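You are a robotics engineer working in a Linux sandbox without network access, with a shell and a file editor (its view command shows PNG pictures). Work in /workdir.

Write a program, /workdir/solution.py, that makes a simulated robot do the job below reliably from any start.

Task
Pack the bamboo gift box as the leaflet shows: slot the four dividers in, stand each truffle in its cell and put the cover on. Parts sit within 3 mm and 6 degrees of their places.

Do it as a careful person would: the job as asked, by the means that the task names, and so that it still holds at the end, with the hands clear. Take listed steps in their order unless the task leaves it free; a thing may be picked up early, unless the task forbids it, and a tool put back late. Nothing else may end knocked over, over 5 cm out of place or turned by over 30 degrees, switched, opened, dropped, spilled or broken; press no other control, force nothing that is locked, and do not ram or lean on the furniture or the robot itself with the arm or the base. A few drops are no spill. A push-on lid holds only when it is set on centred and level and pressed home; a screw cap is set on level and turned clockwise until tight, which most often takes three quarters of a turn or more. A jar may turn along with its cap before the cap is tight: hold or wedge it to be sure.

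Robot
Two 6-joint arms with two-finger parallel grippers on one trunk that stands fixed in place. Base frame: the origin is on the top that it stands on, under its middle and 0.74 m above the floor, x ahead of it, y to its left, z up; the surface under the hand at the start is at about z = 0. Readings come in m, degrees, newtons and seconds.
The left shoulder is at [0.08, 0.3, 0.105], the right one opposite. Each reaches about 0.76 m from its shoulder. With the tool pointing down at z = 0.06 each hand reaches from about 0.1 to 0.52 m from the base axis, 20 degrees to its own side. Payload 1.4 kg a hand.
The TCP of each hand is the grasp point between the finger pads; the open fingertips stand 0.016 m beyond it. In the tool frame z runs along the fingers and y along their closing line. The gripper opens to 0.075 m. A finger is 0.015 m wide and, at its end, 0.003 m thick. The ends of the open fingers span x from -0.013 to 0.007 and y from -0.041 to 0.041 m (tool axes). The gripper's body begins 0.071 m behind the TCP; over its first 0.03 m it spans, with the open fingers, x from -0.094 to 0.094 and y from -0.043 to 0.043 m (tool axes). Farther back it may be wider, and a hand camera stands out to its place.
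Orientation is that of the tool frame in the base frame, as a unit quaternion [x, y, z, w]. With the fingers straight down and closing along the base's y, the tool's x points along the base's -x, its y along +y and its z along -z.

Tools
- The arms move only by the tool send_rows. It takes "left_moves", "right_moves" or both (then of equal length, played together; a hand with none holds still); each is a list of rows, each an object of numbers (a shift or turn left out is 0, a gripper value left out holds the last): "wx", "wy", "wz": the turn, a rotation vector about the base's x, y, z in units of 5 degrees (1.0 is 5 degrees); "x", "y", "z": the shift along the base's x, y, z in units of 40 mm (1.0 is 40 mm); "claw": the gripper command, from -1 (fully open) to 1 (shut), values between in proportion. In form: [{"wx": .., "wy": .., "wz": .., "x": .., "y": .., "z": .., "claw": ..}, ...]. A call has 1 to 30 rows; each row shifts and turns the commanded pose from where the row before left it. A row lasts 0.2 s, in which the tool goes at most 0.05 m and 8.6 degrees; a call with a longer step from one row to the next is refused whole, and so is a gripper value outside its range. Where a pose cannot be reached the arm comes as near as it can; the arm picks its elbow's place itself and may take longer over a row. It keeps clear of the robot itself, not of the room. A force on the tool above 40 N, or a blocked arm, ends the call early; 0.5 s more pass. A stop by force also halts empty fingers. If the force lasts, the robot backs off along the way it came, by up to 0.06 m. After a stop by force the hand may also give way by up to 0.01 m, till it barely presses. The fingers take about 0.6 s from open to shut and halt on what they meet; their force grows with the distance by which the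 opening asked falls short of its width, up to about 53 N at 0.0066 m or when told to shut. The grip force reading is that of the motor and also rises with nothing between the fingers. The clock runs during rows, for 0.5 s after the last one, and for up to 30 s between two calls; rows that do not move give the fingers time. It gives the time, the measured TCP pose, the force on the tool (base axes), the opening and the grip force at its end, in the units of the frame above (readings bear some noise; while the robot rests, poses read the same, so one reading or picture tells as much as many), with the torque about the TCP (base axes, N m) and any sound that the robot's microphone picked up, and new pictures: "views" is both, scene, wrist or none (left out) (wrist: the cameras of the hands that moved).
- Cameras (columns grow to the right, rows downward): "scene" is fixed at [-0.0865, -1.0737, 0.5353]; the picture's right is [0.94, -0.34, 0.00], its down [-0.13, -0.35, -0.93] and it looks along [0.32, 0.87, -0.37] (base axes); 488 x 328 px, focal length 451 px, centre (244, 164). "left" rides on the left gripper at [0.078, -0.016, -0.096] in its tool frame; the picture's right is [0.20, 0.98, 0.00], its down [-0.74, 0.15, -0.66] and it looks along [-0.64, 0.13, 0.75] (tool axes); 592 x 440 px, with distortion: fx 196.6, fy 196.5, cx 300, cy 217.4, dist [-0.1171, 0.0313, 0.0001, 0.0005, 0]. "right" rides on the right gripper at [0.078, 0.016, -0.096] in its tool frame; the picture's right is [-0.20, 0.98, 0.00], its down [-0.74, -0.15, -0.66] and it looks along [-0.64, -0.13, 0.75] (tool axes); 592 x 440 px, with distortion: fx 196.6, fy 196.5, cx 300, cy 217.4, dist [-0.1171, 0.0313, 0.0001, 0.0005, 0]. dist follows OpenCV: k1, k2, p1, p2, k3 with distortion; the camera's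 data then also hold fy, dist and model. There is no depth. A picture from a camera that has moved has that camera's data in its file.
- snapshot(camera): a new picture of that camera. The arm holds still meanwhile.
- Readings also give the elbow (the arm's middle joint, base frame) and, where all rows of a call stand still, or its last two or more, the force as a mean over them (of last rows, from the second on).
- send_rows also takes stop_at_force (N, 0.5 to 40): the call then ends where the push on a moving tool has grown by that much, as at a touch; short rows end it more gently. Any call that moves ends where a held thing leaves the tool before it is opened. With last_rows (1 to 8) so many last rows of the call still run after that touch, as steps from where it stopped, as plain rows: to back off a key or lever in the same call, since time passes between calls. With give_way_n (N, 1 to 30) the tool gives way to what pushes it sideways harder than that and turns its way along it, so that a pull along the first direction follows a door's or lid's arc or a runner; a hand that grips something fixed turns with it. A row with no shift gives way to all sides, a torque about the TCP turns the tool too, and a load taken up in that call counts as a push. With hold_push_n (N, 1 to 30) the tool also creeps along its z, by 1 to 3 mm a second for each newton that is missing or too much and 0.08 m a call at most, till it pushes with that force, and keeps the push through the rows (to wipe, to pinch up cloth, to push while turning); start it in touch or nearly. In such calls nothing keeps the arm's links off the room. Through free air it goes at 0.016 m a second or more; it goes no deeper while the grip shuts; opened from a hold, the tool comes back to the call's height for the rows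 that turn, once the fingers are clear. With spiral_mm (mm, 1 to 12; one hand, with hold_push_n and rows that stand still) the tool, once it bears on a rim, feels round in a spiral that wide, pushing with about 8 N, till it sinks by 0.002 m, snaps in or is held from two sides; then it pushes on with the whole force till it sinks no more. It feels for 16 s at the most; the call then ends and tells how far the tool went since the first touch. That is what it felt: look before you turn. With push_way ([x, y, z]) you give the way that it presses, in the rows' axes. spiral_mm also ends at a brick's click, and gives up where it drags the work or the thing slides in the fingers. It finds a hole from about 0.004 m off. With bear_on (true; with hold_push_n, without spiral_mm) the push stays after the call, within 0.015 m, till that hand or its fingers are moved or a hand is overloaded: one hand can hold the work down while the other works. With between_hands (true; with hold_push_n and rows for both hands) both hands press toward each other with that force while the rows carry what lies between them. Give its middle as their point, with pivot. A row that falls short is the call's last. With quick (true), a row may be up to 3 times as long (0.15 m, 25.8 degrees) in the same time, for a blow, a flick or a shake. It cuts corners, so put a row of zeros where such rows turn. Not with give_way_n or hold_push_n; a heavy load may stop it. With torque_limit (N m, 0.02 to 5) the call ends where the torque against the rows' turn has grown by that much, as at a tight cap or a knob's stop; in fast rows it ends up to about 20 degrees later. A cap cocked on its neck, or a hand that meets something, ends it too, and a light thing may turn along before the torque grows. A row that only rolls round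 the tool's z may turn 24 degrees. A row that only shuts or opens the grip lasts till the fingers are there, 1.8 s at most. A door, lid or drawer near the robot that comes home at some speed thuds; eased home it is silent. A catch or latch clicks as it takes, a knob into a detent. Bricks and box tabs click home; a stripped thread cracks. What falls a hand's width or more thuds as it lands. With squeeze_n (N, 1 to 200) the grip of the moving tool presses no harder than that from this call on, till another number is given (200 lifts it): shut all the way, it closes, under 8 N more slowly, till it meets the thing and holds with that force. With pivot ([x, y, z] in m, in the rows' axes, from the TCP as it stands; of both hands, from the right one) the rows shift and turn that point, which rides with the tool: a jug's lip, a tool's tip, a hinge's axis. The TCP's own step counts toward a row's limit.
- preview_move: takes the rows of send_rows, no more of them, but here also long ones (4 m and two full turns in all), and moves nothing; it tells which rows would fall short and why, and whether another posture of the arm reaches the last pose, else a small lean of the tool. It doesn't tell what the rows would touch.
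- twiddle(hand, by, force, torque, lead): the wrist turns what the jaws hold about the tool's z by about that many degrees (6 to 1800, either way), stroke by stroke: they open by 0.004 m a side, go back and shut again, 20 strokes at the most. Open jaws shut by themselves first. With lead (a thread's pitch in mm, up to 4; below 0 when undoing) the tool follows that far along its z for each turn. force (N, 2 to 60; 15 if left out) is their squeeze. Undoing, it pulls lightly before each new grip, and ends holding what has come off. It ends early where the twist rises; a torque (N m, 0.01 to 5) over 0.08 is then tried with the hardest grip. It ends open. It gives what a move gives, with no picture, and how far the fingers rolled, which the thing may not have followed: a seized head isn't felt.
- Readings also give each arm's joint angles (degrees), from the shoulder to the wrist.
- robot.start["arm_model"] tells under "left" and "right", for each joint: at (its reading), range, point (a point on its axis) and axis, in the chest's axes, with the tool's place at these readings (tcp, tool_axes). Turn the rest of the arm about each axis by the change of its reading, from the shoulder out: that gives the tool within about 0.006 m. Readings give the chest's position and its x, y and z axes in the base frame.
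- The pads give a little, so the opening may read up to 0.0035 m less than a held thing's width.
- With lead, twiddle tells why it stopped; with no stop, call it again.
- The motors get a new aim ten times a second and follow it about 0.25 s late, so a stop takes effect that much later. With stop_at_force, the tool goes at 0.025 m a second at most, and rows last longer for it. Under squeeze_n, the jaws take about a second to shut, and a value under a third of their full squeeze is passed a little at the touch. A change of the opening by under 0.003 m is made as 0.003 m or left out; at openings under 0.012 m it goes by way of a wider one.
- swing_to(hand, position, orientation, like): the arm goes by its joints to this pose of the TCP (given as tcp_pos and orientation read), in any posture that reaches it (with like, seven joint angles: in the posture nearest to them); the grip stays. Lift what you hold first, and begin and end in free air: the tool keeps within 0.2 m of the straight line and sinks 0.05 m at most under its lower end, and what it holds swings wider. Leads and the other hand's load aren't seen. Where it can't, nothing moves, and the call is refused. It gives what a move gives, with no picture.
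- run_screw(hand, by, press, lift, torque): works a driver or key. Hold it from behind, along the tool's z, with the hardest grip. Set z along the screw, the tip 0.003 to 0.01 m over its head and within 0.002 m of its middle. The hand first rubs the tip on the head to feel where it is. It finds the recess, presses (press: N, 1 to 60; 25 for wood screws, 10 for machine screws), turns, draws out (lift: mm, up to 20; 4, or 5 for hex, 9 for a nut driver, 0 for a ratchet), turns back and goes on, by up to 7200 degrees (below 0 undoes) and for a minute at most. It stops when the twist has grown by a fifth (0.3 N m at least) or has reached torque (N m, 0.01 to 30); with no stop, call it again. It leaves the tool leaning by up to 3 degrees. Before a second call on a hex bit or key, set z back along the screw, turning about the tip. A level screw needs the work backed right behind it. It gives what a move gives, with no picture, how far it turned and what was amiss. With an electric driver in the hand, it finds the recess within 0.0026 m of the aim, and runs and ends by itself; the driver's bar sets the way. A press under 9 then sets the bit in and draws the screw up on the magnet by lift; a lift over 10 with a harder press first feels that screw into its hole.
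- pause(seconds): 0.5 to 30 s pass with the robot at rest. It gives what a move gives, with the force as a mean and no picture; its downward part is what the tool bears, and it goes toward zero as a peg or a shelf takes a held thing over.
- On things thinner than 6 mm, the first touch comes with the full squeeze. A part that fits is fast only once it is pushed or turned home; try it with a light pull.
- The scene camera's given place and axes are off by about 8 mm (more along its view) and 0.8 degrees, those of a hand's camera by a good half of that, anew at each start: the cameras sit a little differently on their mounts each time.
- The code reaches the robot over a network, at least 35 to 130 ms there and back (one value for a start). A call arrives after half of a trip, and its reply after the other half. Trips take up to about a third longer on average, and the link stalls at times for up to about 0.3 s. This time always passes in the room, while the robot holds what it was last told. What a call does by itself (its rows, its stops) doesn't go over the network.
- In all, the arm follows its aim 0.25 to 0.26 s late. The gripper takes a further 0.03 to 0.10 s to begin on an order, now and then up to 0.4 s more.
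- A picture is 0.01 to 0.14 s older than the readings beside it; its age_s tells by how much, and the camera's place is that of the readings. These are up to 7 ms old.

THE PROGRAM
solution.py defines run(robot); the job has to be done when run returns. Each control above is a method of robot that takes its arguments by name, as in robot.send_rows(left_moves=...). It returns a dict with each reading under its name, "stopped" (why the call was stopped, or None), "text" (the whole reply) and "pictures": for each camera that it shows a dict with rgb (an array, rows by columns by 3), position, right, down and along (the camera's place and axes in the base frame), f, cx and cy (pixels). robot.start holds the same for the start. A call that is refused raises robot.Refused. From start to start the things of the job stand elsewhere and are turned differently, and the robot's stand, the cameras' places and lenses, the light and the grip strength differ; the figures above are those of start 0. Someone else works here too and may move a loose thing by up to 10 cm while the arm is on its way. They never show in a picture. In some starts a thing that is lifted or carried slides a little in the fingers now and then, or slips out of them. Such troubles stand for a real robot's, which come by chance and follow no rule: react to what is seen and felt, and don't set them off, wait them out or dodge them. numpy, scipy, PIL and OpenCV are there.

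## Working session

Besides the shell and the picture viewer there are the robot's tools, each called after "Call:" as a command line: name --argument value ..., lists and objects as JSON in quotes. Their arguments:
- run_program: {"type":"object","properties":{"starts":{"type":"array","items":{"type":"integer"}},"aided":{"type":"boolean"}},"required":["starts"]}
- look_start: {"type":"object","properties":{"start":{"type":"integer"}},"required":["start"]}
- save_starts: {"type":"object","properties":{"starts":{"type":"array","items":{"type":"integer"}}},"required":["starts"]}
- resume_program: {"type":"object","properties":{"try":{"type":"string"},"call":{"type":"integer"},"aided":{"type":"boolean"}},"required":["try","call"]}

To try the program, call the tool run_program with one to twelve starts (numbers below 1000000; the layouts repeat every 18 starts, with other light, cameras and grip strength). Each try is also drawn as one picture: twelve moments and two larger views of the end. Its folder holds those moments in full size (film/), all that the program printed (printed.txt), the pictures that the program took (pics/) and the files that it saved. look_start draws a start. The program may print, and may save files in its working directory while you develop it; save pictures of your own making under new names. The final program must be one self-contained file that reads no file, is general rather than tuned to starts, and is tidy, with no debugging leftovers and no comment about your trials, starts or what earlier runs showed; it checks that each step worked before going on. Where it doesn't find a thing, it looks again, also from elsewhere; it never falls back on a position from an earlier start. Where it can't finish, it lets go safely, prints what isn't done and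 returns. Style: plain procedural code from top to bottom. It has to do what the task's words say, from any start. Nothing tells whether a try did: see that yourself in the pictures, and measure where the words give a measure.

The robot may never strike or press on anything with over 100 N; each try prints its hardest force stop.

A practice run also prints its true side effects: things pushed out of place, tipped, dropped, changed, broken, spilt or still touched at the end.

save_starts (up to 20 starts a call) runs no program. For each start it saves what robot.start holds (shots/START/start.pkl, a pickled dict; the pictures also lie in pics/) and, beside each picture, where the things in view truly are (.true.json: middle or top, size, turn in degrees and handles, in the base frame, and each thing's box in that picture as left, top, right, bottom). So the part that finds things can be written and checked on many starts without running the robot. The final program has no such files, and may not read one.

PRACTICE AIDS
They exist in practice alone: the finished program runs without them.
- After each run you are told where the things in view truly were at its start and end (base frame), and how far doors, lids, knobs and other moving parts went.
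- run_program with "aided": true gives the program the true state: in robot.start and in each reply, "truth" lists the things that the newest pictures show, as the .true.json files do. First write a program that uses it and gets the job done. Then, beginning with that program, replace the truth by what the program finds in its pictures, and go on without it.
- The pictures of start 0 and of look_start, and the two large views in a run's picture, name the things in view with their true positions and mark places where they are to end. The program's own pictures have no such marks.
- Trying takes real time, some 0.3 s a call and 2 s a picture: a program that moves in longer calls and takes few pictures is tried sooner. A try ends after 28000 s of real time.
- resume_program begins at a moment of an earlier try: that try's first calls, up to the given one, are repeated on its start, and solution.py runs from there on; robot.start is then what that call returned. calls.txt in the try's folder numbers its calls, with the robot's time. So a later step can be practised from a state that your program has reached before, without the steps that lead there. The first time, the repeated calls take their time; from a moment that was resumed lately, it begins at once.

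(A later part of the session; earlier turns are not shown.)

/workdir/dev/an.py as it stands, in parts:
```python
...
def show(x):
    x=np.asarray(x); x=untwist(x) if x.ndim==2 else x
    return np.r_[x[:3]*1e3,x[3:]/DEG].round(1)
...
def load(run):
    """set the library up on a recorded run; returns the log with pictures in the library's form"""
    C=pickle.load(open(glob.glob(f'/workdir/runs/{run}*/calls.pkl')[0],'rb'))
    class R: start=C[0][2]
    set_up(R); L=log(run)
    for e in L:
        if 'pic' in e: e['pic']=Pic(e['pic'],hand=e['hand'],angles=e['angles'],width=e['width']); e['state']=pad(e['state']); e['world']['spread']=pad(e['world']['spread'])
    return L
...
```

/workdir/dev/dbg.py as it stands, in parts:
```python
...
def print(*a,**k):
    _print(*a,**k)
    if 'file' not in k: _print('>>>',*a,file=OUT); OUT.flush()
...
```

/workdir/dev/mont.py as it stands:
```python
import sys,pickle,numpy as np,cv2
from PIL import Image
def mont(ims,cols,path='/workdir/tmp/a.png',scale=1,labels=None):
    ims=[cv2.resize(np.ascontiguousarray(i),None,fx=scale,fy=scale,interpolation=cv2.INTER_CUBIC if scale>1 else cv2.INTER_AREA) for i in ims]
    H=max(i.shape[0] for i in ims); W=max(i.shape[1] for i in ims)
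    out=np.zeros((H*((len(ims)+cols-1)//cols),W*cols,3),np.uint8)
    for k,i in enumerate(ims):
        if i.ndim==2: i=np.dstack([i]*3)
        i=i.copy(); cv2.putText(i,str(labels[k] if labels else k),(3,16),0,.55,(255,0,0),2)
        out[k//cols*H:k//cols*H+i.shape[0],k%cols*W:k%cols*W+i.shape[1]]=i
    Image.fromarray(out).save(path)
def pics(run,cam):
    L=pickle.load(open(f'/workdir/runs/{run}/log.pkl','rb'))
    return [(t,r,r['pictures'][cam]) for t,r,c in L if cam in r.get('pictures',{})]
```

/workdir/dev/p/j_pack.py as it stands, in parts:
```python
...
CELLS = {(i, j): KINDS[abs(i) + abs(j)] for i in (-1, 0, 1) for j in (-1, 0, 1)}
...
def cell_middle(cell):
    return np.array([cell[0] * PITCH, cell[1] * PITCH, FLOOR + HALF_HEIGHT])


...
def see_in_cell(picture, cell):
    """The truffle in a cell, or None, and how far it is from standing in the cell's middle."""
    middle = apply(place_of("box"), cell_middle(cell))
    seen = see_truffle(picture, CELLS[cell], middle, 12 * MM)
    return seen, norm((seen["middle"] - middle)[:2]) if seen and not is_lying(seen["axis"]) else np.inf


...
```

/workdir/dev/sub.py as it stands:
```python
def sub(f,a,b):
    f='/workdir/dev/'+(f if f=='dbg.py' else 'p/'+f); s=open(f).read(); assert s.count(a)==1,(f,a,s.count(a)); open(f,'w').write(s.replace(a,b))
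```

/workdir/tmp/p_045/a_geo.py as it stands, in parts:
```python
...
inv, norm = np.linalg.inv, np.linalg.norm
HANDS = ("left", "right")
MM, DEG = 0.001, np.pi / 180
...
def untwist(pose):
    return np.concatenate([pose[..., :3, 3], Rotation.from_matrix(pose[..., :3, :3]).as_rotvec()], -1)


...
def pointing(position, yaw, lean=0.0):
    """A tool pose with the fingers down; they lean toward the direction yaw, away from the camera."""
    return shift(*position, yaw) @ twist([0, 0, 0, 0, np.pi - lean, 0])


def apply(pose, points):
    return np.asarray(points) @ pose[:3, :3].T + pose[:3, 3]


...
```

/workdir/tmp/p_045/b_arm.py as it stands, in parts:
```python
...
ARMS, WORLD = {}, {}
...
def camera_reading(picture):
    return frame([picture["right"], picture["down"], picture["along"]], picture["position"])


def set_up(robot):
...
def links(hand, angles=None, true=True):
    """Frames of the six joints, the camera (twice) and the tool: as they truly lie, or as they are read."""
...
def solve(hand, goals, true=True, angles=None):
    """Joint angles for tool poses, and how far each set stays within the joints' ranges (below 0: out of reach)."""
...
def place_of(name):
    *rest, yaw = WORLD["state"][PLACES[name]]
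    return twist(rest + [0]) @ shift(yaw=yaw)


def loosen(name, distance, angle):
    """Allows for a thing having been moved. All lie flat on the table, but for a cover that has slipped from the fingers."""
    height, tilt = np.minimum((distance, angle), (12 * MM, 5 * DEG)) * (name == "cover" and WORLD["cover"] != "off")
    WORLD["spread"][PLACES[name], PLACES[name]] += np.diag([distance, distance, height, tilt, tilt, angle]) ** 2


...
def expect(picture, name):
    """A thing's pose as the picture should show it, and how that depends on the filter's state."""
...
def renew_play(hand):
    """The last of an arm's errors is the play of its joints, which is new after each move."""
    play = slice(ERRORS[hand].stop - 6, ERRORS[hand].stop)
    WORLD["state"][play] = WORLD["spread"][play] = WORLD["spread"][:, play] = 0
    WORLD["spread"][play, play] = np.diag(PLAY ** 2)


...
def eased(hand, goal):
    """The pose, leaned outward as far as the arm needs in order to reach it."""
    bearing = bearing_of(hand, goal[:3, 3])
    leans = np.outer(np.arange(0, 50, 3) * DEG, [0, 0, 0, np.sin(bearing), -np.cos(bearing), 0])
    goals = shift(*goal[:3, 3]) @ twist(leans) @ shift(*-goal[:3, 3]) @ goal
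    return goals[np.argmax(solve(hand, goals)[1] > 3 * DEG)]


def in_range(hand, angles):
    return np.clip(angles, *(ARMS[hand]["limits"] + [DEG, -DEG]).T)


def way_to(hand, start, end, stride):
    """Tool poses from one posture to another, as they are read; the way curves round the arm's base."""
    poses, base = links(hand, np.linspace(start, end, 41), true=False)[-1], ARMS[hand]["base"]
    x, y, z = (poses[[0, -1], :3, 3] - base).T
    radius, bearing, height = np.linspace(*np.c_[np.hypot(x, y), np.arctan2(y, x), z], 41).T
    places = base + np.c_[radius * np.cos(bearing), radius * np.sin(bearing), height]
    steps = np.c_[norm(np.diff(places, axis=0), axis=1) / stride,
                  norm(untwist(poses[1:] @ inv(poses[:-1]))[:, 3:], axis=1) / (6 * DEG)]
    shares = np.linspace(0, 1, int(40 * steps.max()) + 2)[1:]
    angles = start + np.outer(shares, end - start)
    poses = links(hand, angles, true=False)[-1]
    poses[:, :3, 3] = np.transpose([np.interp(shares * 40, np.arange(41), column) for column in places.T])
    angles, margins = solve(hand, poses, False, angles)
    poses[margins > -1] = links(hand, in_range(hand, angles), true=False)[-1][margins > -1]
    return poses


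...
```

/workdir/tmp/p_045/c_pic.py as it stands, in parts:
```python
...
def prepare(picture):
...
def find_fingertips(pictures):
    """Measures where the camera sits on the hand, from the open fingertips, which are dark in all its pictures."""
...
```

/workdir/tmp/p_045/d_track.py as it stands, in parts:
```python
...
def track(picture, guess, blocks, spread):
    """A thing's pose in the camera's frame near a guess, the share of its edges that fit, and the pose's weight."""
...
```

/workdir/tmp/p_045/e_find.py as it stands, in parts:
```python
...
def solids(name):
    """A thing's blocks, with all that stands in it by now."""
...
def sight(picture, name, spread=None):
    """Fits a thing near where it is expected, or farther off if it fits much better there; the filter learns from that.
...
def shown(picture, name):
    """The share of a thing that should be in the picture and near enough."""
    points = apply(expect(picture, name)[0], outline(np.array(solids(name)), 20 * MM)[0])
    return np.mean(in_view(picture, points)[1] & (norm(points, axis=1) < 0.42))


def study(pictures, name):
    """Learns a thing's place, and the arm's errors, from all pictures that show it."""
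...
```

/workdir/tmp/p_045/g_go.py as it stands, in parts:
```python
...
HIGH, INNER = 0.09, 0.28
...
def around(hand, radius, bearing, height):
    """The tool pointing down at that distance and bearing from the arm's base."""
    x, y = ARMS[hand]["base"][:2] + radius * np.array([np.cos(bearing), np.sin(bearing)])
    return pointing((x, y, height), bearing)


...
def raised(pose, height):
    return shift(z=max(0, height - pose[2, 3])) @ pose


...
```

```bash
cd /workdir; cat > tmp/pv.py <<'EOF'
import sys,glob,cv2,numpy as np
run=sys.argv[1]; ims=[]
for k in sys.argv[2:]:
    f=glob.glob(f'/workdir/runs/{run}/pics/{int(k):03d}_*.png')[0]
    im=cv2.imread(f)[:335,60:540].copy(); cv2.putText(im,f.split('/')[-1],(4,14),0,.5,(0,0,255)); ims.append(im)
while len(ims)%3: ims.append(ims[0]*0)
cv2.imwrite('/workdir/tmp/m.png',np.vstack([np.hstack(ims[i:i+3]) for i in range(0,len(ims),3)]))
EOF
python tmp/pv.py 046_start112 839 844 857 865 872 884 888 891 896 906 908 912; sed -n 775,860p runs/046_start112/calls.txt | tr '\n' ';'
```

```text
775 936.3 s send_rows;776 936.4 s snapshot;777 939.5 s send_rows;778 939.6 s snapshot;779 944.8 s send_rows;780 945.6 s send_rows;781 946.6 s send_rows;782 946.7 s snapshot;783 947.8 s send_rows;784 947.8 s snapshot;785 948.9 s send_rows;786 949.0 s snapshot;787 951.2 s send_rows;788 952.2 s send_rows;789 952.3 s snapshot;790 953.4 s send_rows;791 953.5 s snapshot;792 955.3 s send_rows;793 957.5 s send_rows;794 958.5 s send_rows;795 959.3 s send_rows;796 960.1 s send_rows;797 960.8 s send_rows;798 961.6 s send_rows;799 962.4 s send_rows;800 963.2 s send_rows;801 964.2 s send_rows;802 969.0 s send_rows;803 969.1 s snapshot;804 971.8 s send_rows;805 972.7 s send_rows;806 973.9 s send_rows;807 975.2 s send_rows;808 976.4 s send_rows;809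 977.6 s send_rows;810 978.6 s send_rows;811 978.7 s snapshot;812 980.0 s send_rows;813 981.0 s send_rows;814 982.0 s send_rows;815 983.0 s send_rows;816 983.1 s snapshot;817 985.3 s send_rows;818 985.4 s snapshot;819 987.2 s send_rows;820 989.4 s send_rows;821 990.3 s send_rows;822 991.1 s send_rows;823 991.9 s send_rows;824 992.7 s send_rows;825 993.5 s send_rows;826 994.3 s send_rows;827 995.1 s send_rows;828 996.0 s send_rows;829 997.5 s send_rows;830 997.5 s snapshot;831 1000.1 s send_rows;832 1001.1 s send_rows;833 1002.1 s send_rows;834 1002.2 s snapshot;835 1004.5 s send_rows;836 1005.5 s send_rows;837 1005.6 s snapshot;838 1007.6 s send_rows;839 1009.2 s send_rows;840 1011.7 s send_rows;841 1013.1 s send_rows;842 1013.2 s snapshot;843 1014.0 s send_rows;844 1014.8 s send_rows;845 1015.6 s send_rows;846 1016.4 s send_rows;847 1017.2 s send_rows;848 1018.0 s send_rows;849 1018.9 s send_rows;850 1020.5 s send_rows;851 1020.6 s snapshot;852 1022.2 s send_rows;853 1022.3 s snapshot;854 1027.4 s send_rows;855 1028.4 s send_rows;856 1029.4 s send_rows;857 1029.5 s snapshot;858 1031.5 s send_rows;859 1032.5 s send_rows;860 1033.5 s send_rows;
```

View /workdir/tmp/m.png

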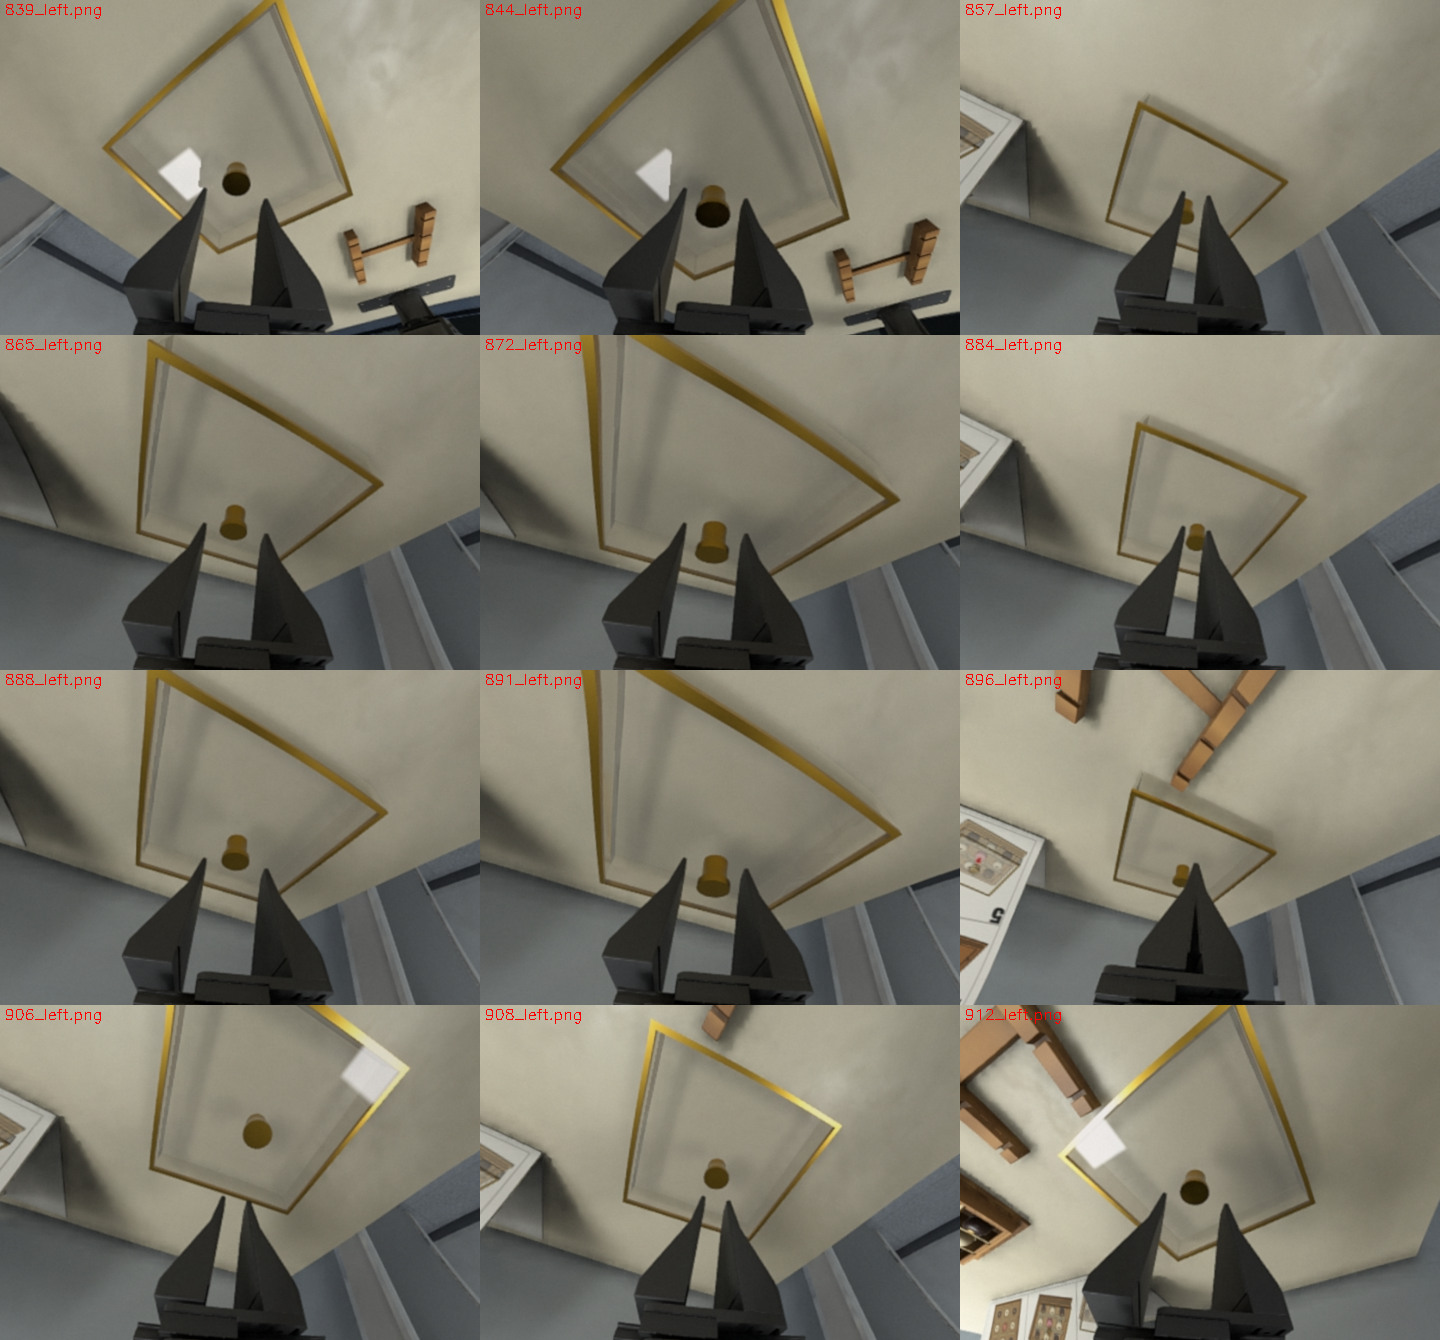

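```bash
cd /workdir; cat dev/an.py | head -50; ls shots | head -30 | tr '\n' ' '; cat dev/sub.py
```

```text
import sys,pickle,glob; sys.path.insert(0,'/workdir/dev')
from mont import mont
import numpy as np
np.set_printoptions(precision=1, suppress=True, linewidth=200)
for f in sorted(glob.glob('/workdir/dev/p/[a-y]_*.py')): exec(compile(open(f).read(),f,'exec'))
def log(run): return [e for f in sorted(glob.glob(glob.glob(f'/workdir/runs/{run}*')[0]+'/log*.pkl')) for e in pickle.load(open(f,'rb'))]
def show(x):
    x=np.asarray(x); x=untwist(x) if x.ndim==2 else x
    return np.r_[x[:3]*1e3,x[3:]/DEG].round(1)
def crop(im,uv,r):
    u,v=np.round(uv).astype(int); return cv2.copyMakeBorder(im,200,200,200,200,0)[max(v+200-r,0):v+200+r,max(u+200-r,0):u+200+r]
class Pic(dict):
    def __missing__(s,k):
        if k=='rgb':
            im=cv2.imdecode(np.frombuffer(s['png'],np.uint8),1); return np.vstack([im,np.zeros((440-len(im),)+im.shape[1:],np.uint8)])
        if k=='image':
            if len(Pic.live)>20: Pic.live.pop(0).pop('image',None)
            m=s.get('mask'); prepare(s); Pic.live.append(s)
            if m is not None: s['mask']=m
            return s['image']
        if k=='mask': mask_hand(s); return s['mask']
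        raise KeyError(k)
Pic.live=[]
OLD=list(range(96))+[96+6*k+j for k in range(4) for j in (0,1,5)]
def pad(x):
    if len(x)==SIZE: return x
    y=np.zeros((SIZE,)*x.ndim); y[np.ix_(*[OLD[:len(x)]]*x.ndim)]=x; return y
def load(run):
    """set the library up on a recorded run; returns the log with pictures in the library's form"""
    C=pickle.load(open(glob.glob(f'/workdir/runs/{run}*/calls.pkl')[0],'rb'))
    class R: start=C[0][2]
    set_up(R); L=log(run)
    for e in L:
        if 'pic' in e: e['pic']=Pic(e['pic'],hand=e['hand'],angles=e['angles'],width=e['width']); e['state']=pad(e['state']); e['world']['spread']=pad(e['world']['spread'])
    return L
def masked(p,sc=1):
    im=(255*(p['rgb']/255.)**.7).astype(np.uint8); m=p['mask'].astype(np.uint8); im[m!=cv2.erode(m,np.ones((3,3)))]=(0,255,0); return im
def scatter(x,y,c=None,W=240,H=200,xr=None,yr=None,t=''):
    im=np.full((H,W,3),255,np.uint8); xr=xr or (min(x),max(x)); yr=yr or (min(y),max(y))
    f=lambda a,b:(int((a-xr[0])/(xr[1]-xr[0])*(W-10)+5),int(H-5-(b-yr[0])/(yr[1]-yr[0])*(H-10)))
    cv2.line(im,f(xr[0],0),f(xr[1],0),(150,)*3); cv2.line(im,f(0,yr[0]),f(0,yr[1]),(150,)*3); im[0]=im[:,0]=0
    for i,(a,b) in enumerate(zip(x,y)): k=i/len(x) if c is None else c[i]; cv2.circle(im,f(a,b),2,(int(255*k),0,int(255*(1-k))),-1)
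    cv2.putText(im,t+' y%.2f..%.2f'%yr,(30,12),0,.4,(0,0,0)); return im
def restore(e):
    WORLD.update(e['world']); WORLD['state']=e['state']; ARMS[e['hand']]['eye']=e['eye']; WORLD['found']={'box','slate','stand','cover'}; p=e['pic']
    for name in ("box", "slate"):
        if shown(p, name) > 0.35:
            loosen(name, 0.3 * MM, 0.1 * DEG); sight(p, name)
    return p
def overlay(p,near,rs):
0 1 10 11 12 13 14 15 16 17 2 3 4 5 6 7 8 9 def sub(f,a,b):
    f='/workdir/dev/'+(f if f=='dbg.py' else 'p/'+f); s=open(f).read(); assert s.count(a)==1,(f,a,s.count(a)); open(f,'w').write(s.replace(a,b))
```

```bash
cd /workdir; cat > tmp/t20.py <<'EOF'
exec(open('/workdir/dev/an.py').read())
class R: start=pickle.load(open('/workdir/shots/3/start.pkl','rb'))
set_up(R)
rng=np.random.default_rng(0); hand='right'
print(ARMS[hand]['limits']/DEG)
def rp(z):
    while 1:
        p=around(hand,rng.uniform(.1,.5),rng.uniform(-60,100)*DEG,z)[:3,3]
        g=pointing(p,rng.uniform(0,6.28),rng.uniform(-35,60)*DEG)
        a,m=solve(hand,g)
        if m[0]>2*DEG: return g,a[0]
bad=0;N=0
for k in range(600):
    g0,a0=rp(0.02); g1,a1=rp(0.02)
    s=[a0]
    for g in (eased(hand,raised(g0,HIGH)),eased(hand,raised(g1,HIGH)),g1):
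        a,m=solve(hand,g)
        if m[0]<0: break
        s.append(a[0])
    for i in range(len(s)-1):
        P=np.concatenate([[links(hand,s[i],False)[-1]],way_to(hand,s[i],s[i+1],35*MM if i==1 else 20*MM)]); N+=1
        d=norm(np.diff(P[:,:3,3],axis=0),axis=1)/MM; t=norm(untwist(P[1:]@inv(P[:-1]))[:,3:],axis=1)/DEG
        if d.max()>50 or t.max()>8.6:
            bad+=1
            if bad<7: print(k,i,s[i]/DEG,s[i+1]/DEG,P[0,:3,3]/MM,P[-1,:3,3]/MM,'\n',d,'\n',t,'\n',P[:,2,3]/MM)
print(bad,N)
EOF
python tmp/t20.py
```

```text
[[-148.3  172.7]
 [-112.8   93.2]
 [ -47.   102.2]
 [-169.8    6.2]
 [ -87.6   88.4]
 [-118.7  117.3]]
0 1789
```

```bash
cd /workdir; python - <<'EOF'
import glob,json,re,numpy as np
fs=sorted(glob.glob('runs/046_start111/pics/*.json'),key=lambda f:int(f.split('/')[-1].split('_')[0]))
snaps=[l.split() for l in open('runs/046_start111/calls.txt') if 'snapshot' in l]
fs=[f for f in fs if not f.split('/')[-1].startswith('000')]
print(len(fs),len(snaps))
last=0
for f,s in zip(fs,snaps):
    n=int(f.split('/')[-1].split('_')[0]); j=json.load(open(f)); d=n-int(s[0])
    if d!=last: print(n,s[0],s[1],d-last,f.split('_')[-1][:-5],np.round(j['position'],3),np.round(j['along'],2))
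    last=d
EOF
```

```text
311 311
8 7 9.2 1 left [0.282 0.204 0.226] [ 0.65 -0.1  -0.75]
11 9 11.8 1 left [0.211 0.029 0.218] [ 0.49 -0.54 -0.68]
16 13 16.8 1 left [0.142 0.208 0.228] [ 0.57 -0.32 -0.76]
22 18 31.7 1 right [ 0.35  -0.415  0.219] [ 0.6  -0.42 -0.68]
27 22 36.0 1 right [ 0.308 -0.106  0.216] [ 0.67  0.3  -0.68]
34 28 42.7 1 right [ 0.143 -0.224  0.227] [ 0.6   0.25 -0.76]
42 35 66.9 1 left [0.21  0.216 0.222] [ 0.6  -0.16 -0.78]
47 39 73.2 1 left [0.23  0.299 0.139] [-0.   -0.77 -0.64]
53 44 77.4 1 left [0.236 0.3   0.115] [ 0.   -0.77 -0.64]
59 49 85.7 1 left [ 0.261 -0.054  0.175] [ 0.75  0.14 -0.65]
63 52 88.2 1 left [ 0.259 -0.057  0.148] [ 0.75  0.15 -0.65]
70 58 92.4 1 left [ 0.259 -0.056  0.138] [ 0.75  0.15 -0.65]
90 75 109.7 3 left [ 0.26  -0.056  0.126] [ 0.75  0.15 -0.65]
101 84 122.4 2 left [0.309 0.04  0.172] [ 0.41 -0.61 -0.67]
108 90 131.5 1 left [0.269 0.277 0.154] [ 0.02 -0.65 -0.76]
118 99 142.7 1 left [ 0.27  -0.005  0.187] [ 0.65  0.11 -0.75]
123 103 145.4 1 left [ 0.276 -0.007  0.164] [ 0.62  0.14 -0.77]
145 123 163.9 2 left [ 0.277 -0.006  0.139] [ 0.62  0.15 -0.77]
155 132 175.6 1 left [ 0.345 -0.07   0.18 ] [ 0.07  0.66 -0.75]
162 138 187.0 1 left [0.31  0.289 0.138] [ 0.   -0.77 -0.64]
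168 143 191.8 1 left [0.31  0.29  0.114] [ 0.   -0.77 -0.64]
179 153 201.4 1 left [0.365 0.082 0.176] [ 0.13 -0.76 -0.64]
206 178 226.5 2 left [0.368 0.083 0.122] [ 0.14 -0.76 -0.63]
225 196 245.4 1 left [0.272 0.054 0.208] [ 0.58 -0.46 -0.67]
232 202 251.6 1 left [0.368 0.083 0.15 ] [ 0.13 -0.75 -0.64]
252 221 270.7 1 left [0.367 0.083 0.124] [ 0.13 -0.76 -0.64]
262 230 283.0 1 left [0.451 0.026 0.18 ] [-0.57 -0.35 -0.75]
271 238 297.2 1 left [0.344 0.268 0.153] [ 0.03 -0.65 -0.76]
284 250 309.4 1 left [0.316 0.068 0.185] [ 0.15 -0.67 -0.73]
306 271 330.0 1 left [0.319 0.063 0.14 ] [ 0.13 -0.63 -0.76]
319 283 345.9 1 left [0.318 0.066 0.186] [ 0.16 -0.67 -0.73]
345 308 370.3 1 left [0.318 0.062 0.14 ] [ 0.13 -0.63 -0.76]
359 321 394.0 1 right [ 0.368 -0.365  0.193] [ 0.54 -0.36 -0.76]
384 345 419.9 1 right [ 0.293 -0.104  0.188] [ 0.15  0.61 -0.78]
401 361 436.8 1 right [ 0.255 -0.056  0.198] [ 0.56  0.35 -0.75]
441 400 475.3 1 right [ 0.293 -0.102  0.189] [ 0.14  0.6  -0.78]
450 408 482.3 1 right [ 0.292 -0.104  0.14 ] [ 0.14  0.6  -0.79]
473 430 506.2 1 right [ 0.362 -0.368  0.16 ] [-0.24 -0.17 -0.95]
499 455 536.5 1 right [ 0.14  -0.118  0.176] [ 0.46  0.42 -0.78]
523 478 561.8 1 right [ 0.259 -0.094  0.202] [ 0.56  0.26 -0.79]
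552 506 592.5 1 right [0.234 0.044 0.136] [ 0.62 -0.19 -0.76]
578 531 625.3 1 right [ 0.112 -0.237  0.143] [ 0.41 -0.47 -0.78]
611 563 659.4 1 right [ 0.206 -0.256  0.18 ] [ 0.62 -0.03 -0.79]
646 597 694.5 1 right [ 0.298 -0.051  0.194] [ 0.61  0.33 -0.72]
680 630 732.5 1 right [ 0.338 -0.067  0.183] [ 0.14  0.7  -0.7 ]
713 662 771.6 1 left [0.102 0.09  0.201] [ 0.27 -0.58 -0.77]
746 694 812.7 1 right [ 0.321 -0.002  0.126] [ 0.71 -0.19 -0.68]
780 727 861.6 1 right [ 0.386 -0.153  0.187] [ 0.17  0.63 -0.76]
828 774 909.6 1 right [0.295 0.042 0.15 ] [ 0.87 -0.17 -0.46]
865 810 951.4 1 left [0.328 0.092 0.16 ] [ 0.6  -0.43 -0.68]
915 859 1004.2 1 left [0.327 0.079 0.187] [ 0.66 -0.35 -0.66]
972 915 1060.7 1 left [0.451 0.097 0.179] [-0.38 -0.54 -0.75]
1011 953 1107.2 1 left [0.338 0.446 0.22 ] [ 0.53  0.48 -0.7 ]
1016 957 1112.5 1 left [0.28  0.081 0.222] [ 0.6  -0.39 -0.69]
1053 993 1172.4 1 left [0.33  0.089 0.158] [ 0.6  -0.43 -0.67]
1122 1061 1245.5 1 left [0.314 0.019 0.177] [ 0.73  0.15 -0.67]
1179 1117 1301.0 1 left [0.31  0.041 0.127] [ 0.74 -0.04 -0.68]
1228 1165 1369.3 1 left [0.269 0.05  0.198] [ 0.69 -0.47 -0.54]
```

View /workdir/runs/046_start111/film.png

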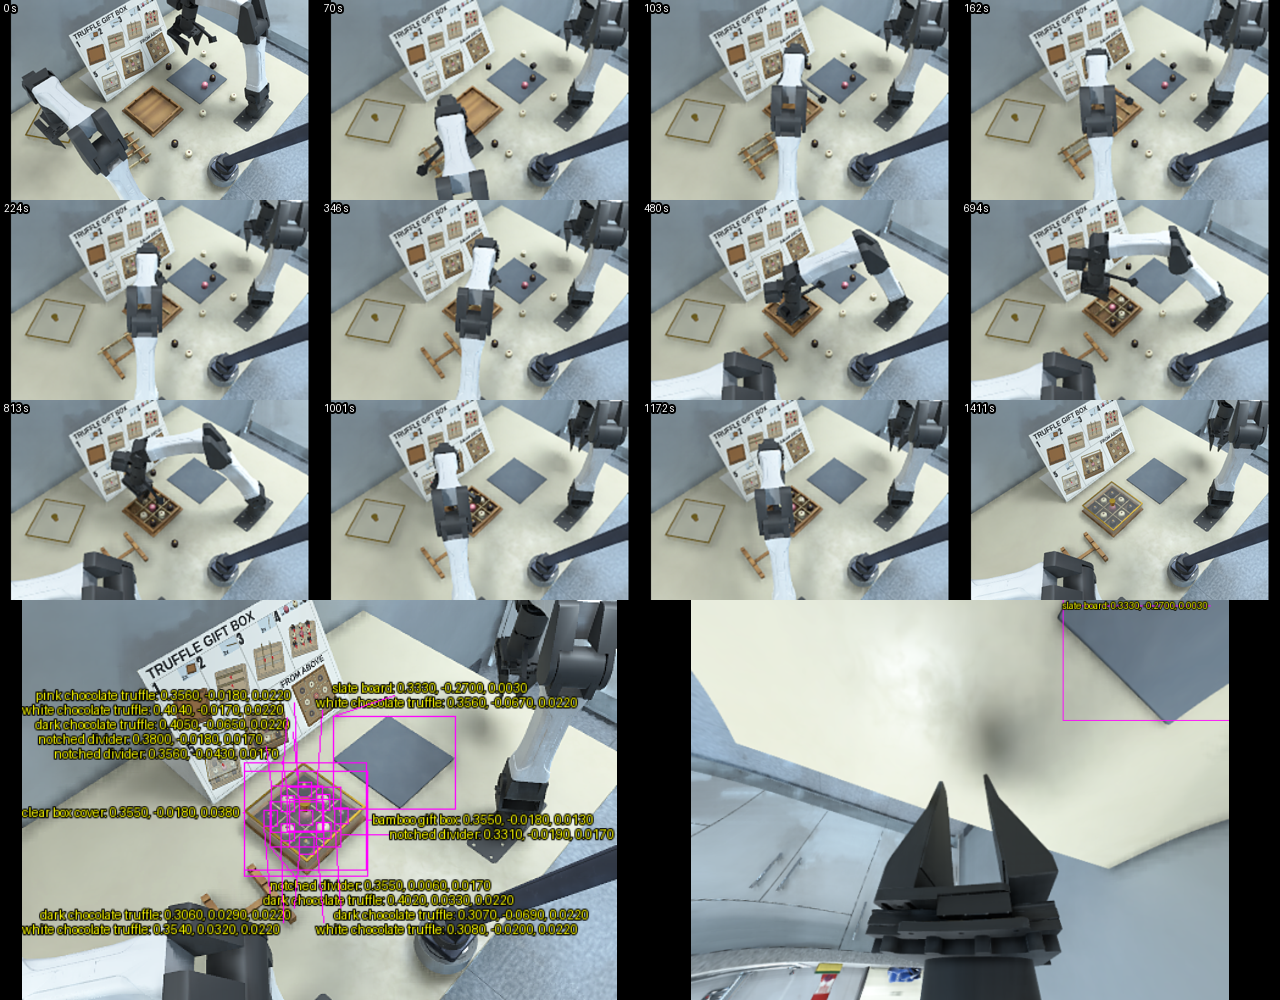

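```bash
cd /workdir; python - <<'EOF'
import glob,json,re,numpy as np
fs=sorted(glob.glob('runs/046_start111/pics/*.json'),key=lambda f:int(f.split('/')[-1].split('_')[0]))
snaps=[l.split() for l in open('runs/046_start111/calls.txt') if 'snapshot' in l]
fs=[f for f in fs if not f.split('/')[-1].startswith('000')]
out=[]
for f,s in zip(fs,snaps):
    n=int(f.split('/')[-1].split('_')[0]); j=json.load(open(f))
    if 780<n<1215: out.append(f"{n} {float(s[1]):.0f}{f.split('_')[-1][0]} {(np.array(j['position'])*1000).round().astype(int)}".replace('  ',' '))
print('; '.join(out))
EOF
```

```text
782 863r [ 392 -149 164]; 784 865r [ 391 -148 164]; 786 866r [ 390 -148 164]; 788 868r [ 389 -148 138]; 790 870r [ 389 -148 133]; 795 877r [337 -92 185]; 797 880r [ 383 -226 190]; 799 882r [ 376 -176 192]; 805 888r [ 368 -139 125]; 808 890r [ 370 -138 113]; 813 895r [ 377 -138  98]; 815 896r [ 382 -138  83]; 828 910r [295 42 150]; 832 913r [295 44 120]; 834 915r [293 47 121]; 836 917r [292 46 96]; 839 920r [294 47 89]; 844 924r [293 45 94]; 846 925r [292 44 95]; 849 928r [292 46 90]; 855 943l [324 80 187]; 857 945l [322 78 186]; 865 951l [328 92 160]; 869 955l [329 91 150]; 872 958l [330 90 136]; 874 960l [330 91 122]; 897 986l [313 18 175]; 899 988l [314 17 152]; 904 993l [314 18 126]; 906 994l [312 18 126]; 909 997l [312 18 121]; 915 1004l [327 79 187]; 917 1006l [325 78 184]; 923 1010l [329 90 162]; 925 1012l [330 90 150]; 927 1014l [331 91 136]; 929 1016l [330 91 123]; 935 1024l [315 18 176]; 937 1026l [316 17 154]; 941 1030l [315 18 127]; 944 1033l [316 17 123]; 947 1036l [314 18 126]; 950 1038l [314 18 128]; 952 1039l [313 18 127]; 954 1041l [312 18 123]; 956 1043l [313 16 128]; 958 1045l [312 16 122]; 963 1051l [325 78 185]; 965 1053l [324 76 185]; 972 1061l [451 97 179]; 975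 1064l [452 98 166]; 978 1066l [452 97 155]; 982 1070l [453 97 139]; 1011 1107l [338 446 220]; 1013 1110l [371 262 218]; 1016 1112l [280 81 222]; 1018 1115l [ 95 182 233]; 1020 1118l [166 234 230]; 1022 1120l [183 326 230]; 1025 1124r [ 310 -482 214]; 1027 1126r [ 368 -335 214]; 1029 1128r [ 347 -184 215]; 1031 1130r [253 -58 224]; 1033 1132r [ 104 -201 230]; 1035 1135r [ 161 -245 228]; 1037 1137r [ 176 -318 228]; 1039 1140r [ 134 -387 226]; 1041 1145r [279 -70 212]; 1044 1165l [320 75 187]; 1050 1170l [328 90 169]; 1053 1172l [330 89 158]; 1058 1177l [330 89 144]; 1061 1180l [330 89 131]; 1071 1193l [311 18 176]; 1073 1195l [312 18 162]; 1076 1198l [313 18 136]; 1078 1200l [312 18 136]; 1080 1202l [311 18 130]; 1085 1209l [326 80 184]; 1087 1211l [324 77 184]; 1093 1215l [316 68 162]; 1097 1219l [317 69 150]; 1101 1223l [316 69 136]; 1105 1227l [316 68 122]; 1122 1246l [314 19 177]; 1124 1247l [315 18 150]; 1127 1250l [316 17 126]; 1129 1252l [315 17 126]; 1131 1253l [313 18 126]; 1134 1256l [314 17 127]; 1136 1258l [314 17 120]; 1141 1264l [325 78 186]; 1143 1266l [327 76 185]; 1149 1270l [329 90 161]; 1151 1272l [330 90 151]; 1153 1274l [330 91 136]; 1156 1277l [329 91 122]; 1163 1286l [313 43 178]; 1165 1288l [314 42 151]; 1167 1290l [313 42 126]; 1171 1295l [314 42 120]; 1174 1297l [311 42 127]; 1176 1299l [310 41 120]; 1179 1301l [310 41 127]; 1181 1303l [311 41 120]; 1186 1309l [325 78 183]; 1189 1320r [280 -72 214]; 1191 1321r [257 -96 201]; 1193 1323r [301 -92 199]; 1195 1324r [337 -92 189]; 1197 1327r [256 -57 196]; 1199 1328r [298 -52 194]; 1201 1330r [317 -68 186]; 1204 1340l [260 69 199]; 1206 1342l [298 69 190]; 1208 1344l [326 78 185]; 1210 1347l [388 275 206]
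```

```bash
cd /workdir; cat > tmp/pz.py <<'EOF'
import sys,glob,cv2,numpy as np
run=sys.argv[1]; ims=[]
for k in sys.argv[2:]:
    f=glob.glob(f'/workdir/runs/{run}/pics/{int(k):03d}_*.png')[0]
    im=cv2.resize(cv2.imread(f)[60:260,200:400],None,fx=1.7,fy=1.7,interpolation=cv2.INTER_CUBIC); im=(255*(im/255.)**.75).astype(np.uint8); cv2.putText(im,f.split('/')[-1],(4,14),0,.5,(0,0,255)); ims.append(im)
while len(ims)%4: ims.append(ims[0]*0)
cv2.imwrite('/workdir/tmp/m.png',np.vstack([np.hstack(ims[i:i+4]) for i in range(0,len(ims),4)]))
EOF
python tmp/pz.py 046_start111 849 857 874 909 915 929 958 963 982 1085 1141 1186
```

```text
(no output)
```

View /workdir/tmp/m.png

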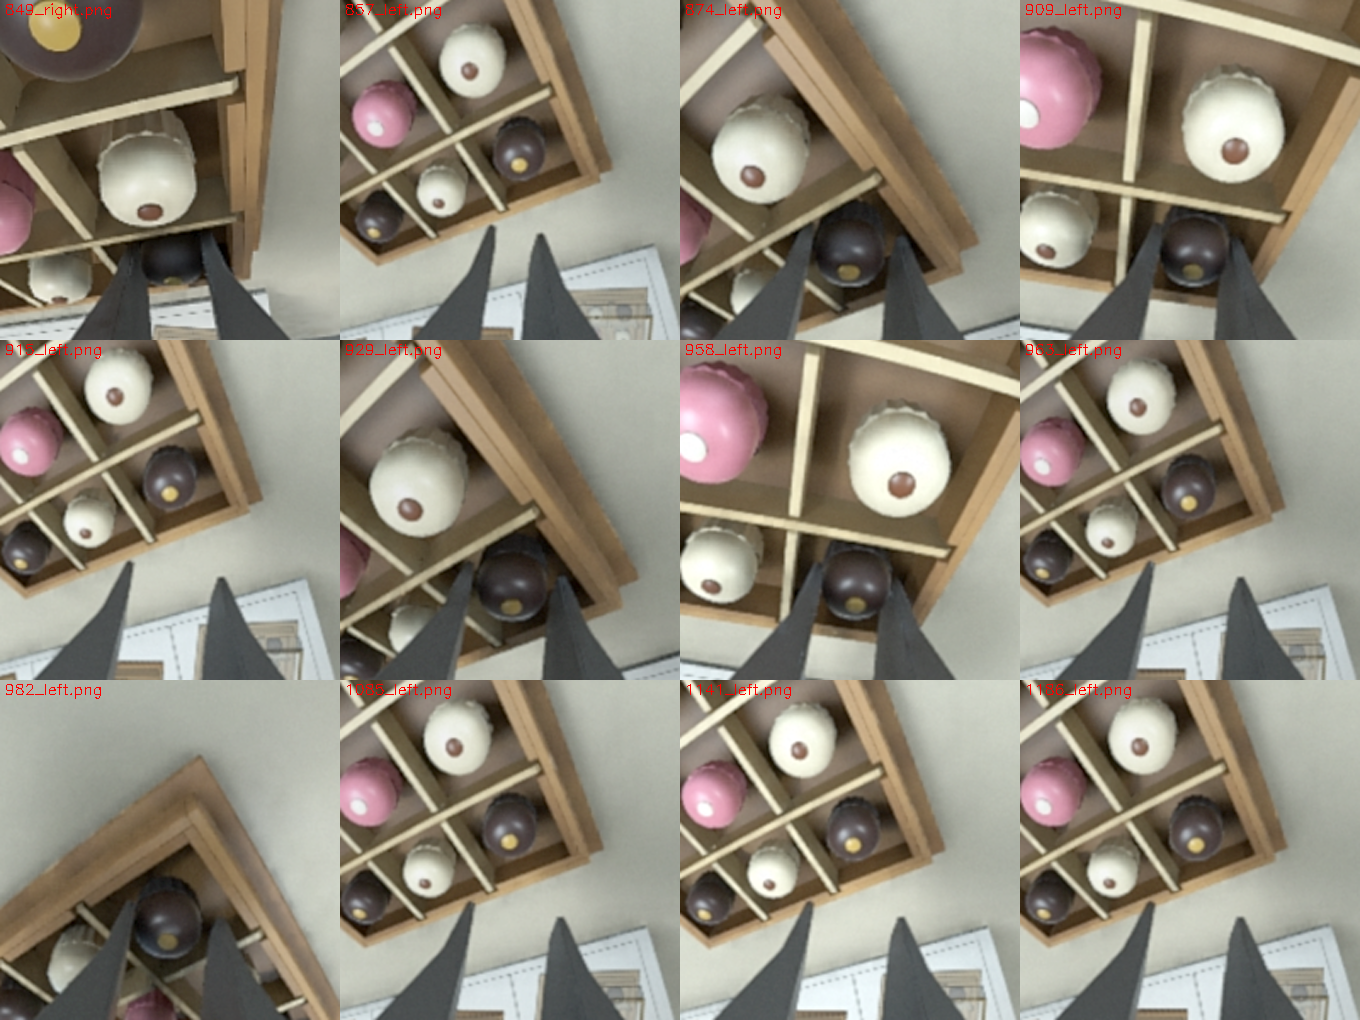

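```bash
cd /workdir; cat runs/046_start111/pics/857_left.json; cat > tmp/t21.py <<'EOF'
exec(open('/workdir/dev/an.py').read())
import json
run='/workdir/runs/046_start111'
class R: start=pickle.load(open('/workdir/shots/111/start.pkl','rb'))
set_up(R)
fs=sorted(glob.glob(run+'/pics/*.json'),key=lambda f:int(f.split('/')[-1].split('_')[0]))
def pic(f):
    j=json.load(open(f)); hand=f.split('_')[-1][:-5]; arm=ARMS[hand]
    j['rgb']=cv2.imread(f[:-5]+'.png')[...,::-1].copy()
    arm['angles']=solve(hand,camera_reading(j)@inv(arm['mount']),False)[0][0]
    renew_play(hand); j.update(hand=hand,angles=arm['angles'],width=0.075 if int(f.split('/')[-1].split('_')[0])<43 else 0.031)
    return prepare(j)
num=lambda f:int(f.split('/')[-1].split('_')[0])
for hand in HANDS:
    own=[pic(f) for f in fs if 0<num(f)<40 and hand in f]
    find_fingertips(own); study(own,'slate'); print(study(own,'box'),show(place_of('box')))
WORLD['slotted']=4; WORLD['filled']=set(CELLS)
cell=min(CELLS,key=lambda c:norm(apply(place_of('box'),cell_middle(c))[:2]-[.402,.033]))
ims=[]
for f in fs:
    n=num(f)
    if n>850 and n<1210:
        p=pic(f); loosen('box',.7*MM,.3*DEG)
        if shown(p,'box')<.35: continue
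        ok=sight(p,'box')
        if n in (855,857,915,917,963,965,1016,1041,1044,1085,1087,1141,1143,1186,1189,1201,1204,1206,1208):
            s,off=see_in_cell(p,cell)
            g,sl=expect(p,'box'); sup=track(p,g,solids('box'),2*sl@WORLD['spread']@sl.T)[1]
            print(n,ok,round(sup,2),s and ((s['middle']-apply(place_of('box'),cell_middle(cell)))/MM,s['axis'],round(s['score'],2)))
EOF
echo
```

```text
{"position": [0.3225, 0.0775, 0.1865], "right": [0.4508, 0.8922, -0.0299], "down": [0.6063, -0.2813, 0.7438], "along": [0.6552, -0.3535, -0.6678], "f": 196.6, "cx": 300.0, "cy": 217.4, "fy": 196.5, "dist": [-0.1171, 0.0313, 0.0001, 0.0005, 0], "model": "radial", "age_s": 0.107}
```

Call:
save_starts --starts '[111]'

```text
shots/111: start.pkl, pics/000_scene.true.json, pics/000_right.true.json, pics/000_left.true.json
```

```bash
cd /workdir; python tmp/t21.py
```

```text
True [360.4 -17.7   0.    0.    0.    1.4]
True [363.6 -16.6   0.    0.    0.    1.5]
855 True 0.67 (array([-2.5, -0.6,  0. ]), array([0., 0., 1.]), np.float64(1.95))
857 True 0.66 (array([-2.4, -0.6, -0. ]), array([0., 0., 1.]), np.float64(1.96))
915 True 0.63 (array([-2. ,  0.7,  0. ]), array([0., 0., 1.]), np.float64(1.96))
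917 True 0.66 (array([-2.3,  0.8, -0. ]), array([0., 0., 1.]), np.float64(1.94))
963 True 0.66 (array([-2.9, -0.9,  0. ]), array([0., 0., 1.]), np.float64(1.96))
965 True 0.67 (array([-2.9, -0.8, -0. ]), array([0., 0., 1.]), np.float64(1.95))
1016 True 0.68 (array([-0.6, -3.2,  0. ]), array([0., 0., 1.]), np.float64(1.97))
1041 True 0.71 (array([-0.3, -3.6, -0. ]), array([0., 0., 1.]), np.float64(1.98))
1044 True 0.68 (array([-0.7, -3.5, -0. ]), array([0., 0., 1.]), np.float64(1.99))
1085 True 0.61 (array([-3.2,  1.1,  0. ]), array([0., 0., 1.]), np.float64(1.94))
1087 True 0.68 (array([-3.3,  1.1, -0. ]), array([0., 0., 1.]), np.float64(1.94))
1141 True 0.66 (array([-2.3,  0.7, -0. ]), array([0., 0., 1.]), np.float64(1.92))
1143 True 0.64 (array([-2.3,  0.8, -0. ]), array([0., 0., 1.]), np.float64(1.97))
1186 True 0.67 (array([-0.9,  0.9, -0. ]), array([0., 0., 1.]), np.float64(1.96))
1189 True 0.71 (array([-0.5,  0.8, -0. ]), array([0., 0., 1.]), np.float64(1.87))
1201 True 0.66 (array([-0.7,  1.1, -0. ]), array([0., 0., 1.]), np.float64(2.0))
1204 True 0.69 (array([-0.2,  0.7, -0. ]), array([0., 0., 1.]), np.float64(1.76))
1206 True 0.69 (array([-0.8,  0.8,  0. ]), array([0., 0., 1.]), np.float64(1.95))
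1208 True 0.63 (array([-1. ,  0.8, -0. ]), array([0., 0., 1.]), np.float64(1.94))
```

```bash
cd /workdir; cat > tmp/t22.py <<'EOF'
exec(open('/workdir/dev/an.py').read())
class R: start=pickle.load(open('/workdir/shots/3/start.pkl','rb'))
set_up(R)
rng=np.random.default_rng(0); hand='left'
def rp(z,r,b):
    for _ in range(40):
        p=around(hand,r,b,z)[:3,3]
        g=pointing(p,rng.uniform(0,6.28),rng.uniform(-35,40)*DEG)
        a,m=solve(hand,g)
        if m[0]>2*DEG: return g,a[0]
    return None,None
bad=0;N=0;dips=[];steps=[]
for k in range(900):
    r,b=rng.uniform(.38,.52),rng.uniform(-60,20)*DEG
    g0,a0=rp(0.035,r,b); g1,a1=rp(0.035,*((r,b) if k%2 else (rng.uniform(.12,.52),rng.uniform(-70,20)*DEG)))
    if g0 is None or g1 is None: continue
    s=[a0]
    for g in (eased(hand,raised(g0,HIGH)),eased(hand,raised(g1,HIGH)),g1):
        a,m=solve(hand,g)
        if m[0]<0: break
        s.append(a[0])
    for i in range(len(s)-1):
        P=np.concatenate([[links(hand,s[i],False)[-1]],way_to(hand,s[i],s[i+1],35*MM if i==1 else 20*MM)]); N+=1
        d=norm(np.diff(P[:,:3,3],axis=0),axis=1)/MM; t=norm(untwist(P[1:]@inv(P[:-1]))[:,3:],axis=1)/DEG
        dips.append((P[[0,-1],2,3].min()-P[:,2,3].min())/MM); steps.append((d.max(),t.max()))
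        if d.max()>50 or t.max()>8.6:
            bad+=1
            if bad<3: print(k,i,s[i]/DEG,s[i+1]/DEG,P[0,:3,3]/MM,P[-1,:3,3]/MM,'\n',d,'\n',t,'\n',P[:,2,3]/MM)
print(bad,N,np.sort(dips)[::-1][:30],np.max(steps,0))
EOF
python tmp/t22.py
```

```text
53 1 [  69.2   15.7   -9.3  -13.4   19.2 -112.9] [ 59.5  27.  -35.9  -4.4  13.3  41.7] [ 317.4 -125.7   90. ] [ 317.4 -125.7   90. ] 
 [ 0.   0.   0.   0.   0.   0.   0.   0.   0.   0.   0.   0.  15.  40.5 55.   0.   0.   0.   0.   0.   0.   0.   0.  66.  46.  20.4  0.   0. ] 
 [ 5.9  5.9  5.9  5.9  5.9  5.9  5.9  5.9  5.9  5.9  5.9  5.9  5.8  7.1 12.2  5.9  5.9  5.9  5.9  5.9  5.9  5.9  5.9 11.4 10.6  7.9  5.9  5.9] 
 [90.  90.  90.  90.  90.  90.  90.  90.  90.  90.  90.  90.  90.  77.3 38.3 90.  90.  90.  90.  90.  90.  90.  90.  90.  29.6 72.9 90.  90.  90. ]
54 1 [-13.8  28.4 -38.1  -4.7  17.   46.2] [  64.7   13.8  -10.9   -4.2    5.5 -109.8] [549.6 434.5  90. ] [304.5 -92.   90. ] 
 [16.3 16.3 19.6 31.1 15.5 41.4 16.1 16.  16.  16.  15.9 15.9 15.8 15.8 15.8 15.7 15.7 15.7 15.6 73.3 43.4 26.7 18.5 15.5 15.4 15.4 15.3 15.3 15.3 15.2 15.2 15.2 15.1 15.1 15.  15.  15.  14.9 14.9
 14.9] 
 [ 5.9  5.9  6.7  8.8  5.9  8.4  5.9  5.9  5.9  5.9  5.9  5.9  5.9  5.9  5.9  5.9  5.9  5.9  5.9 11.4  7.2  6.1  5.8  6.   5.9  5.9  5.9  5.9  5.9  5.9  5.9  5.9  5.9  5.9  5.9  5.9  5.9  5.9  5.9
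  5.9] 
 [90.  90.  90.  80.7 58.6 58.4 90.  90.  90.  90.  90.  90.  90.  90.  90.  90.  90.  90.  90.  90.  19.2 58.8 79.9 90.  90.  90.  90.  90.  90.  90.  90.  90.  90.  90.  90.  90.  90.  90.  90.
 90.  90. ]
51 2691 [83.8 74.3 71.9 71.4 71.4 70.9 70.8 70.  65.9 65.8 64.9 64.5 63.6 63.5 62.9 62.6 61.8 61.6 61.5 60.9 60.5 60.4 60.4 60.2 60.1 59.9 58.6 57.7 56.7 56.6] [84.5 15.7]
```

```bash
cd /workdir/dev; rm -rf ../tmp/p_046; cp -r p ../tmp/p_046; PYTHONPATH=. python - <<'EOF'
from sub import sub
sub('b_arm.py','''    """Tool poses from one posture to another, as they are read; the way curves round the arm's base."""''',
'''    """Tool poses from one posture to another, as they are read.
    The way curves round the arm's base, and is drawn in where it would stretch the elbow too far."""''')
sub('b_arm.py','''    angles, margins = solve(hand, poses, False, angles)
    poses[margins > -1] = links(hand, in_range(hand, angles), true=False)[-1][margins > -1]
    return poses
''','''    unsolved = np.arange(len(poses))
    for _ in range(40):
        solved, margins = solve(hand, poses[unsolved], False, angles[unsolved])
        good = (margins > -1) & (solved[:, 2] > ARMS[hand]["limits"][2, 0] + 0.5 * DEG)
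        angles[unsolved[good]], unsolved = solved[good], unsolved[~good]
        if not len(unsolved):
            break
        poses[unsolved, :2, 3] += 0.005 * (base[:2] - poses[unsolved, :2, 3])
    return links(hand, in_range(hand, angles), true=False)[-1]
''')
EOF
cd ..; sed -i 's/print(bad,N)/print(bad,N,np.sort(dips)[::-1][:20])/; s/^bad=0;N=0$/bad=0;N=0;dips=[]/; s/^        if d.max()>50/        dips.append((P[[0,-1],2,3].min()-P[:,2,3].min())\/MM)\n        if d.max()>50/' tmp/t20.py; (time python tmp/t22.py) 2>&1 | tail -12 & python tmp/t20.py; wait
```

```text
[[-148.3  172.7]
 [-112.8   93.2]
 [ -47.   102.2]
 [-169.8    6.2]
 [ -87.6   88.4]
 [-118.7  117.3]]
0 1789 [4.1 2.4 1.3 0.7 0.6 0.  0.  0.  0.  0.  0.  0.  0.  0.  0.  0.  0.  0.  0.  0. ]
0 2691 [12.   9.9  8.6  7.3  6.9  6.7  6.6  6.2  6.   5.6  5.5  5.   4.8  4.7  4.7  4.6  4.6  4.4  4.4  4.2  4.2  4.1  3.9  3.9  3.9  3.9  3.8  3.6  3.5  3.5] [34.7  8.2]

real	0m29.644s
user	0m28.674s
sys	0m0.049s
```

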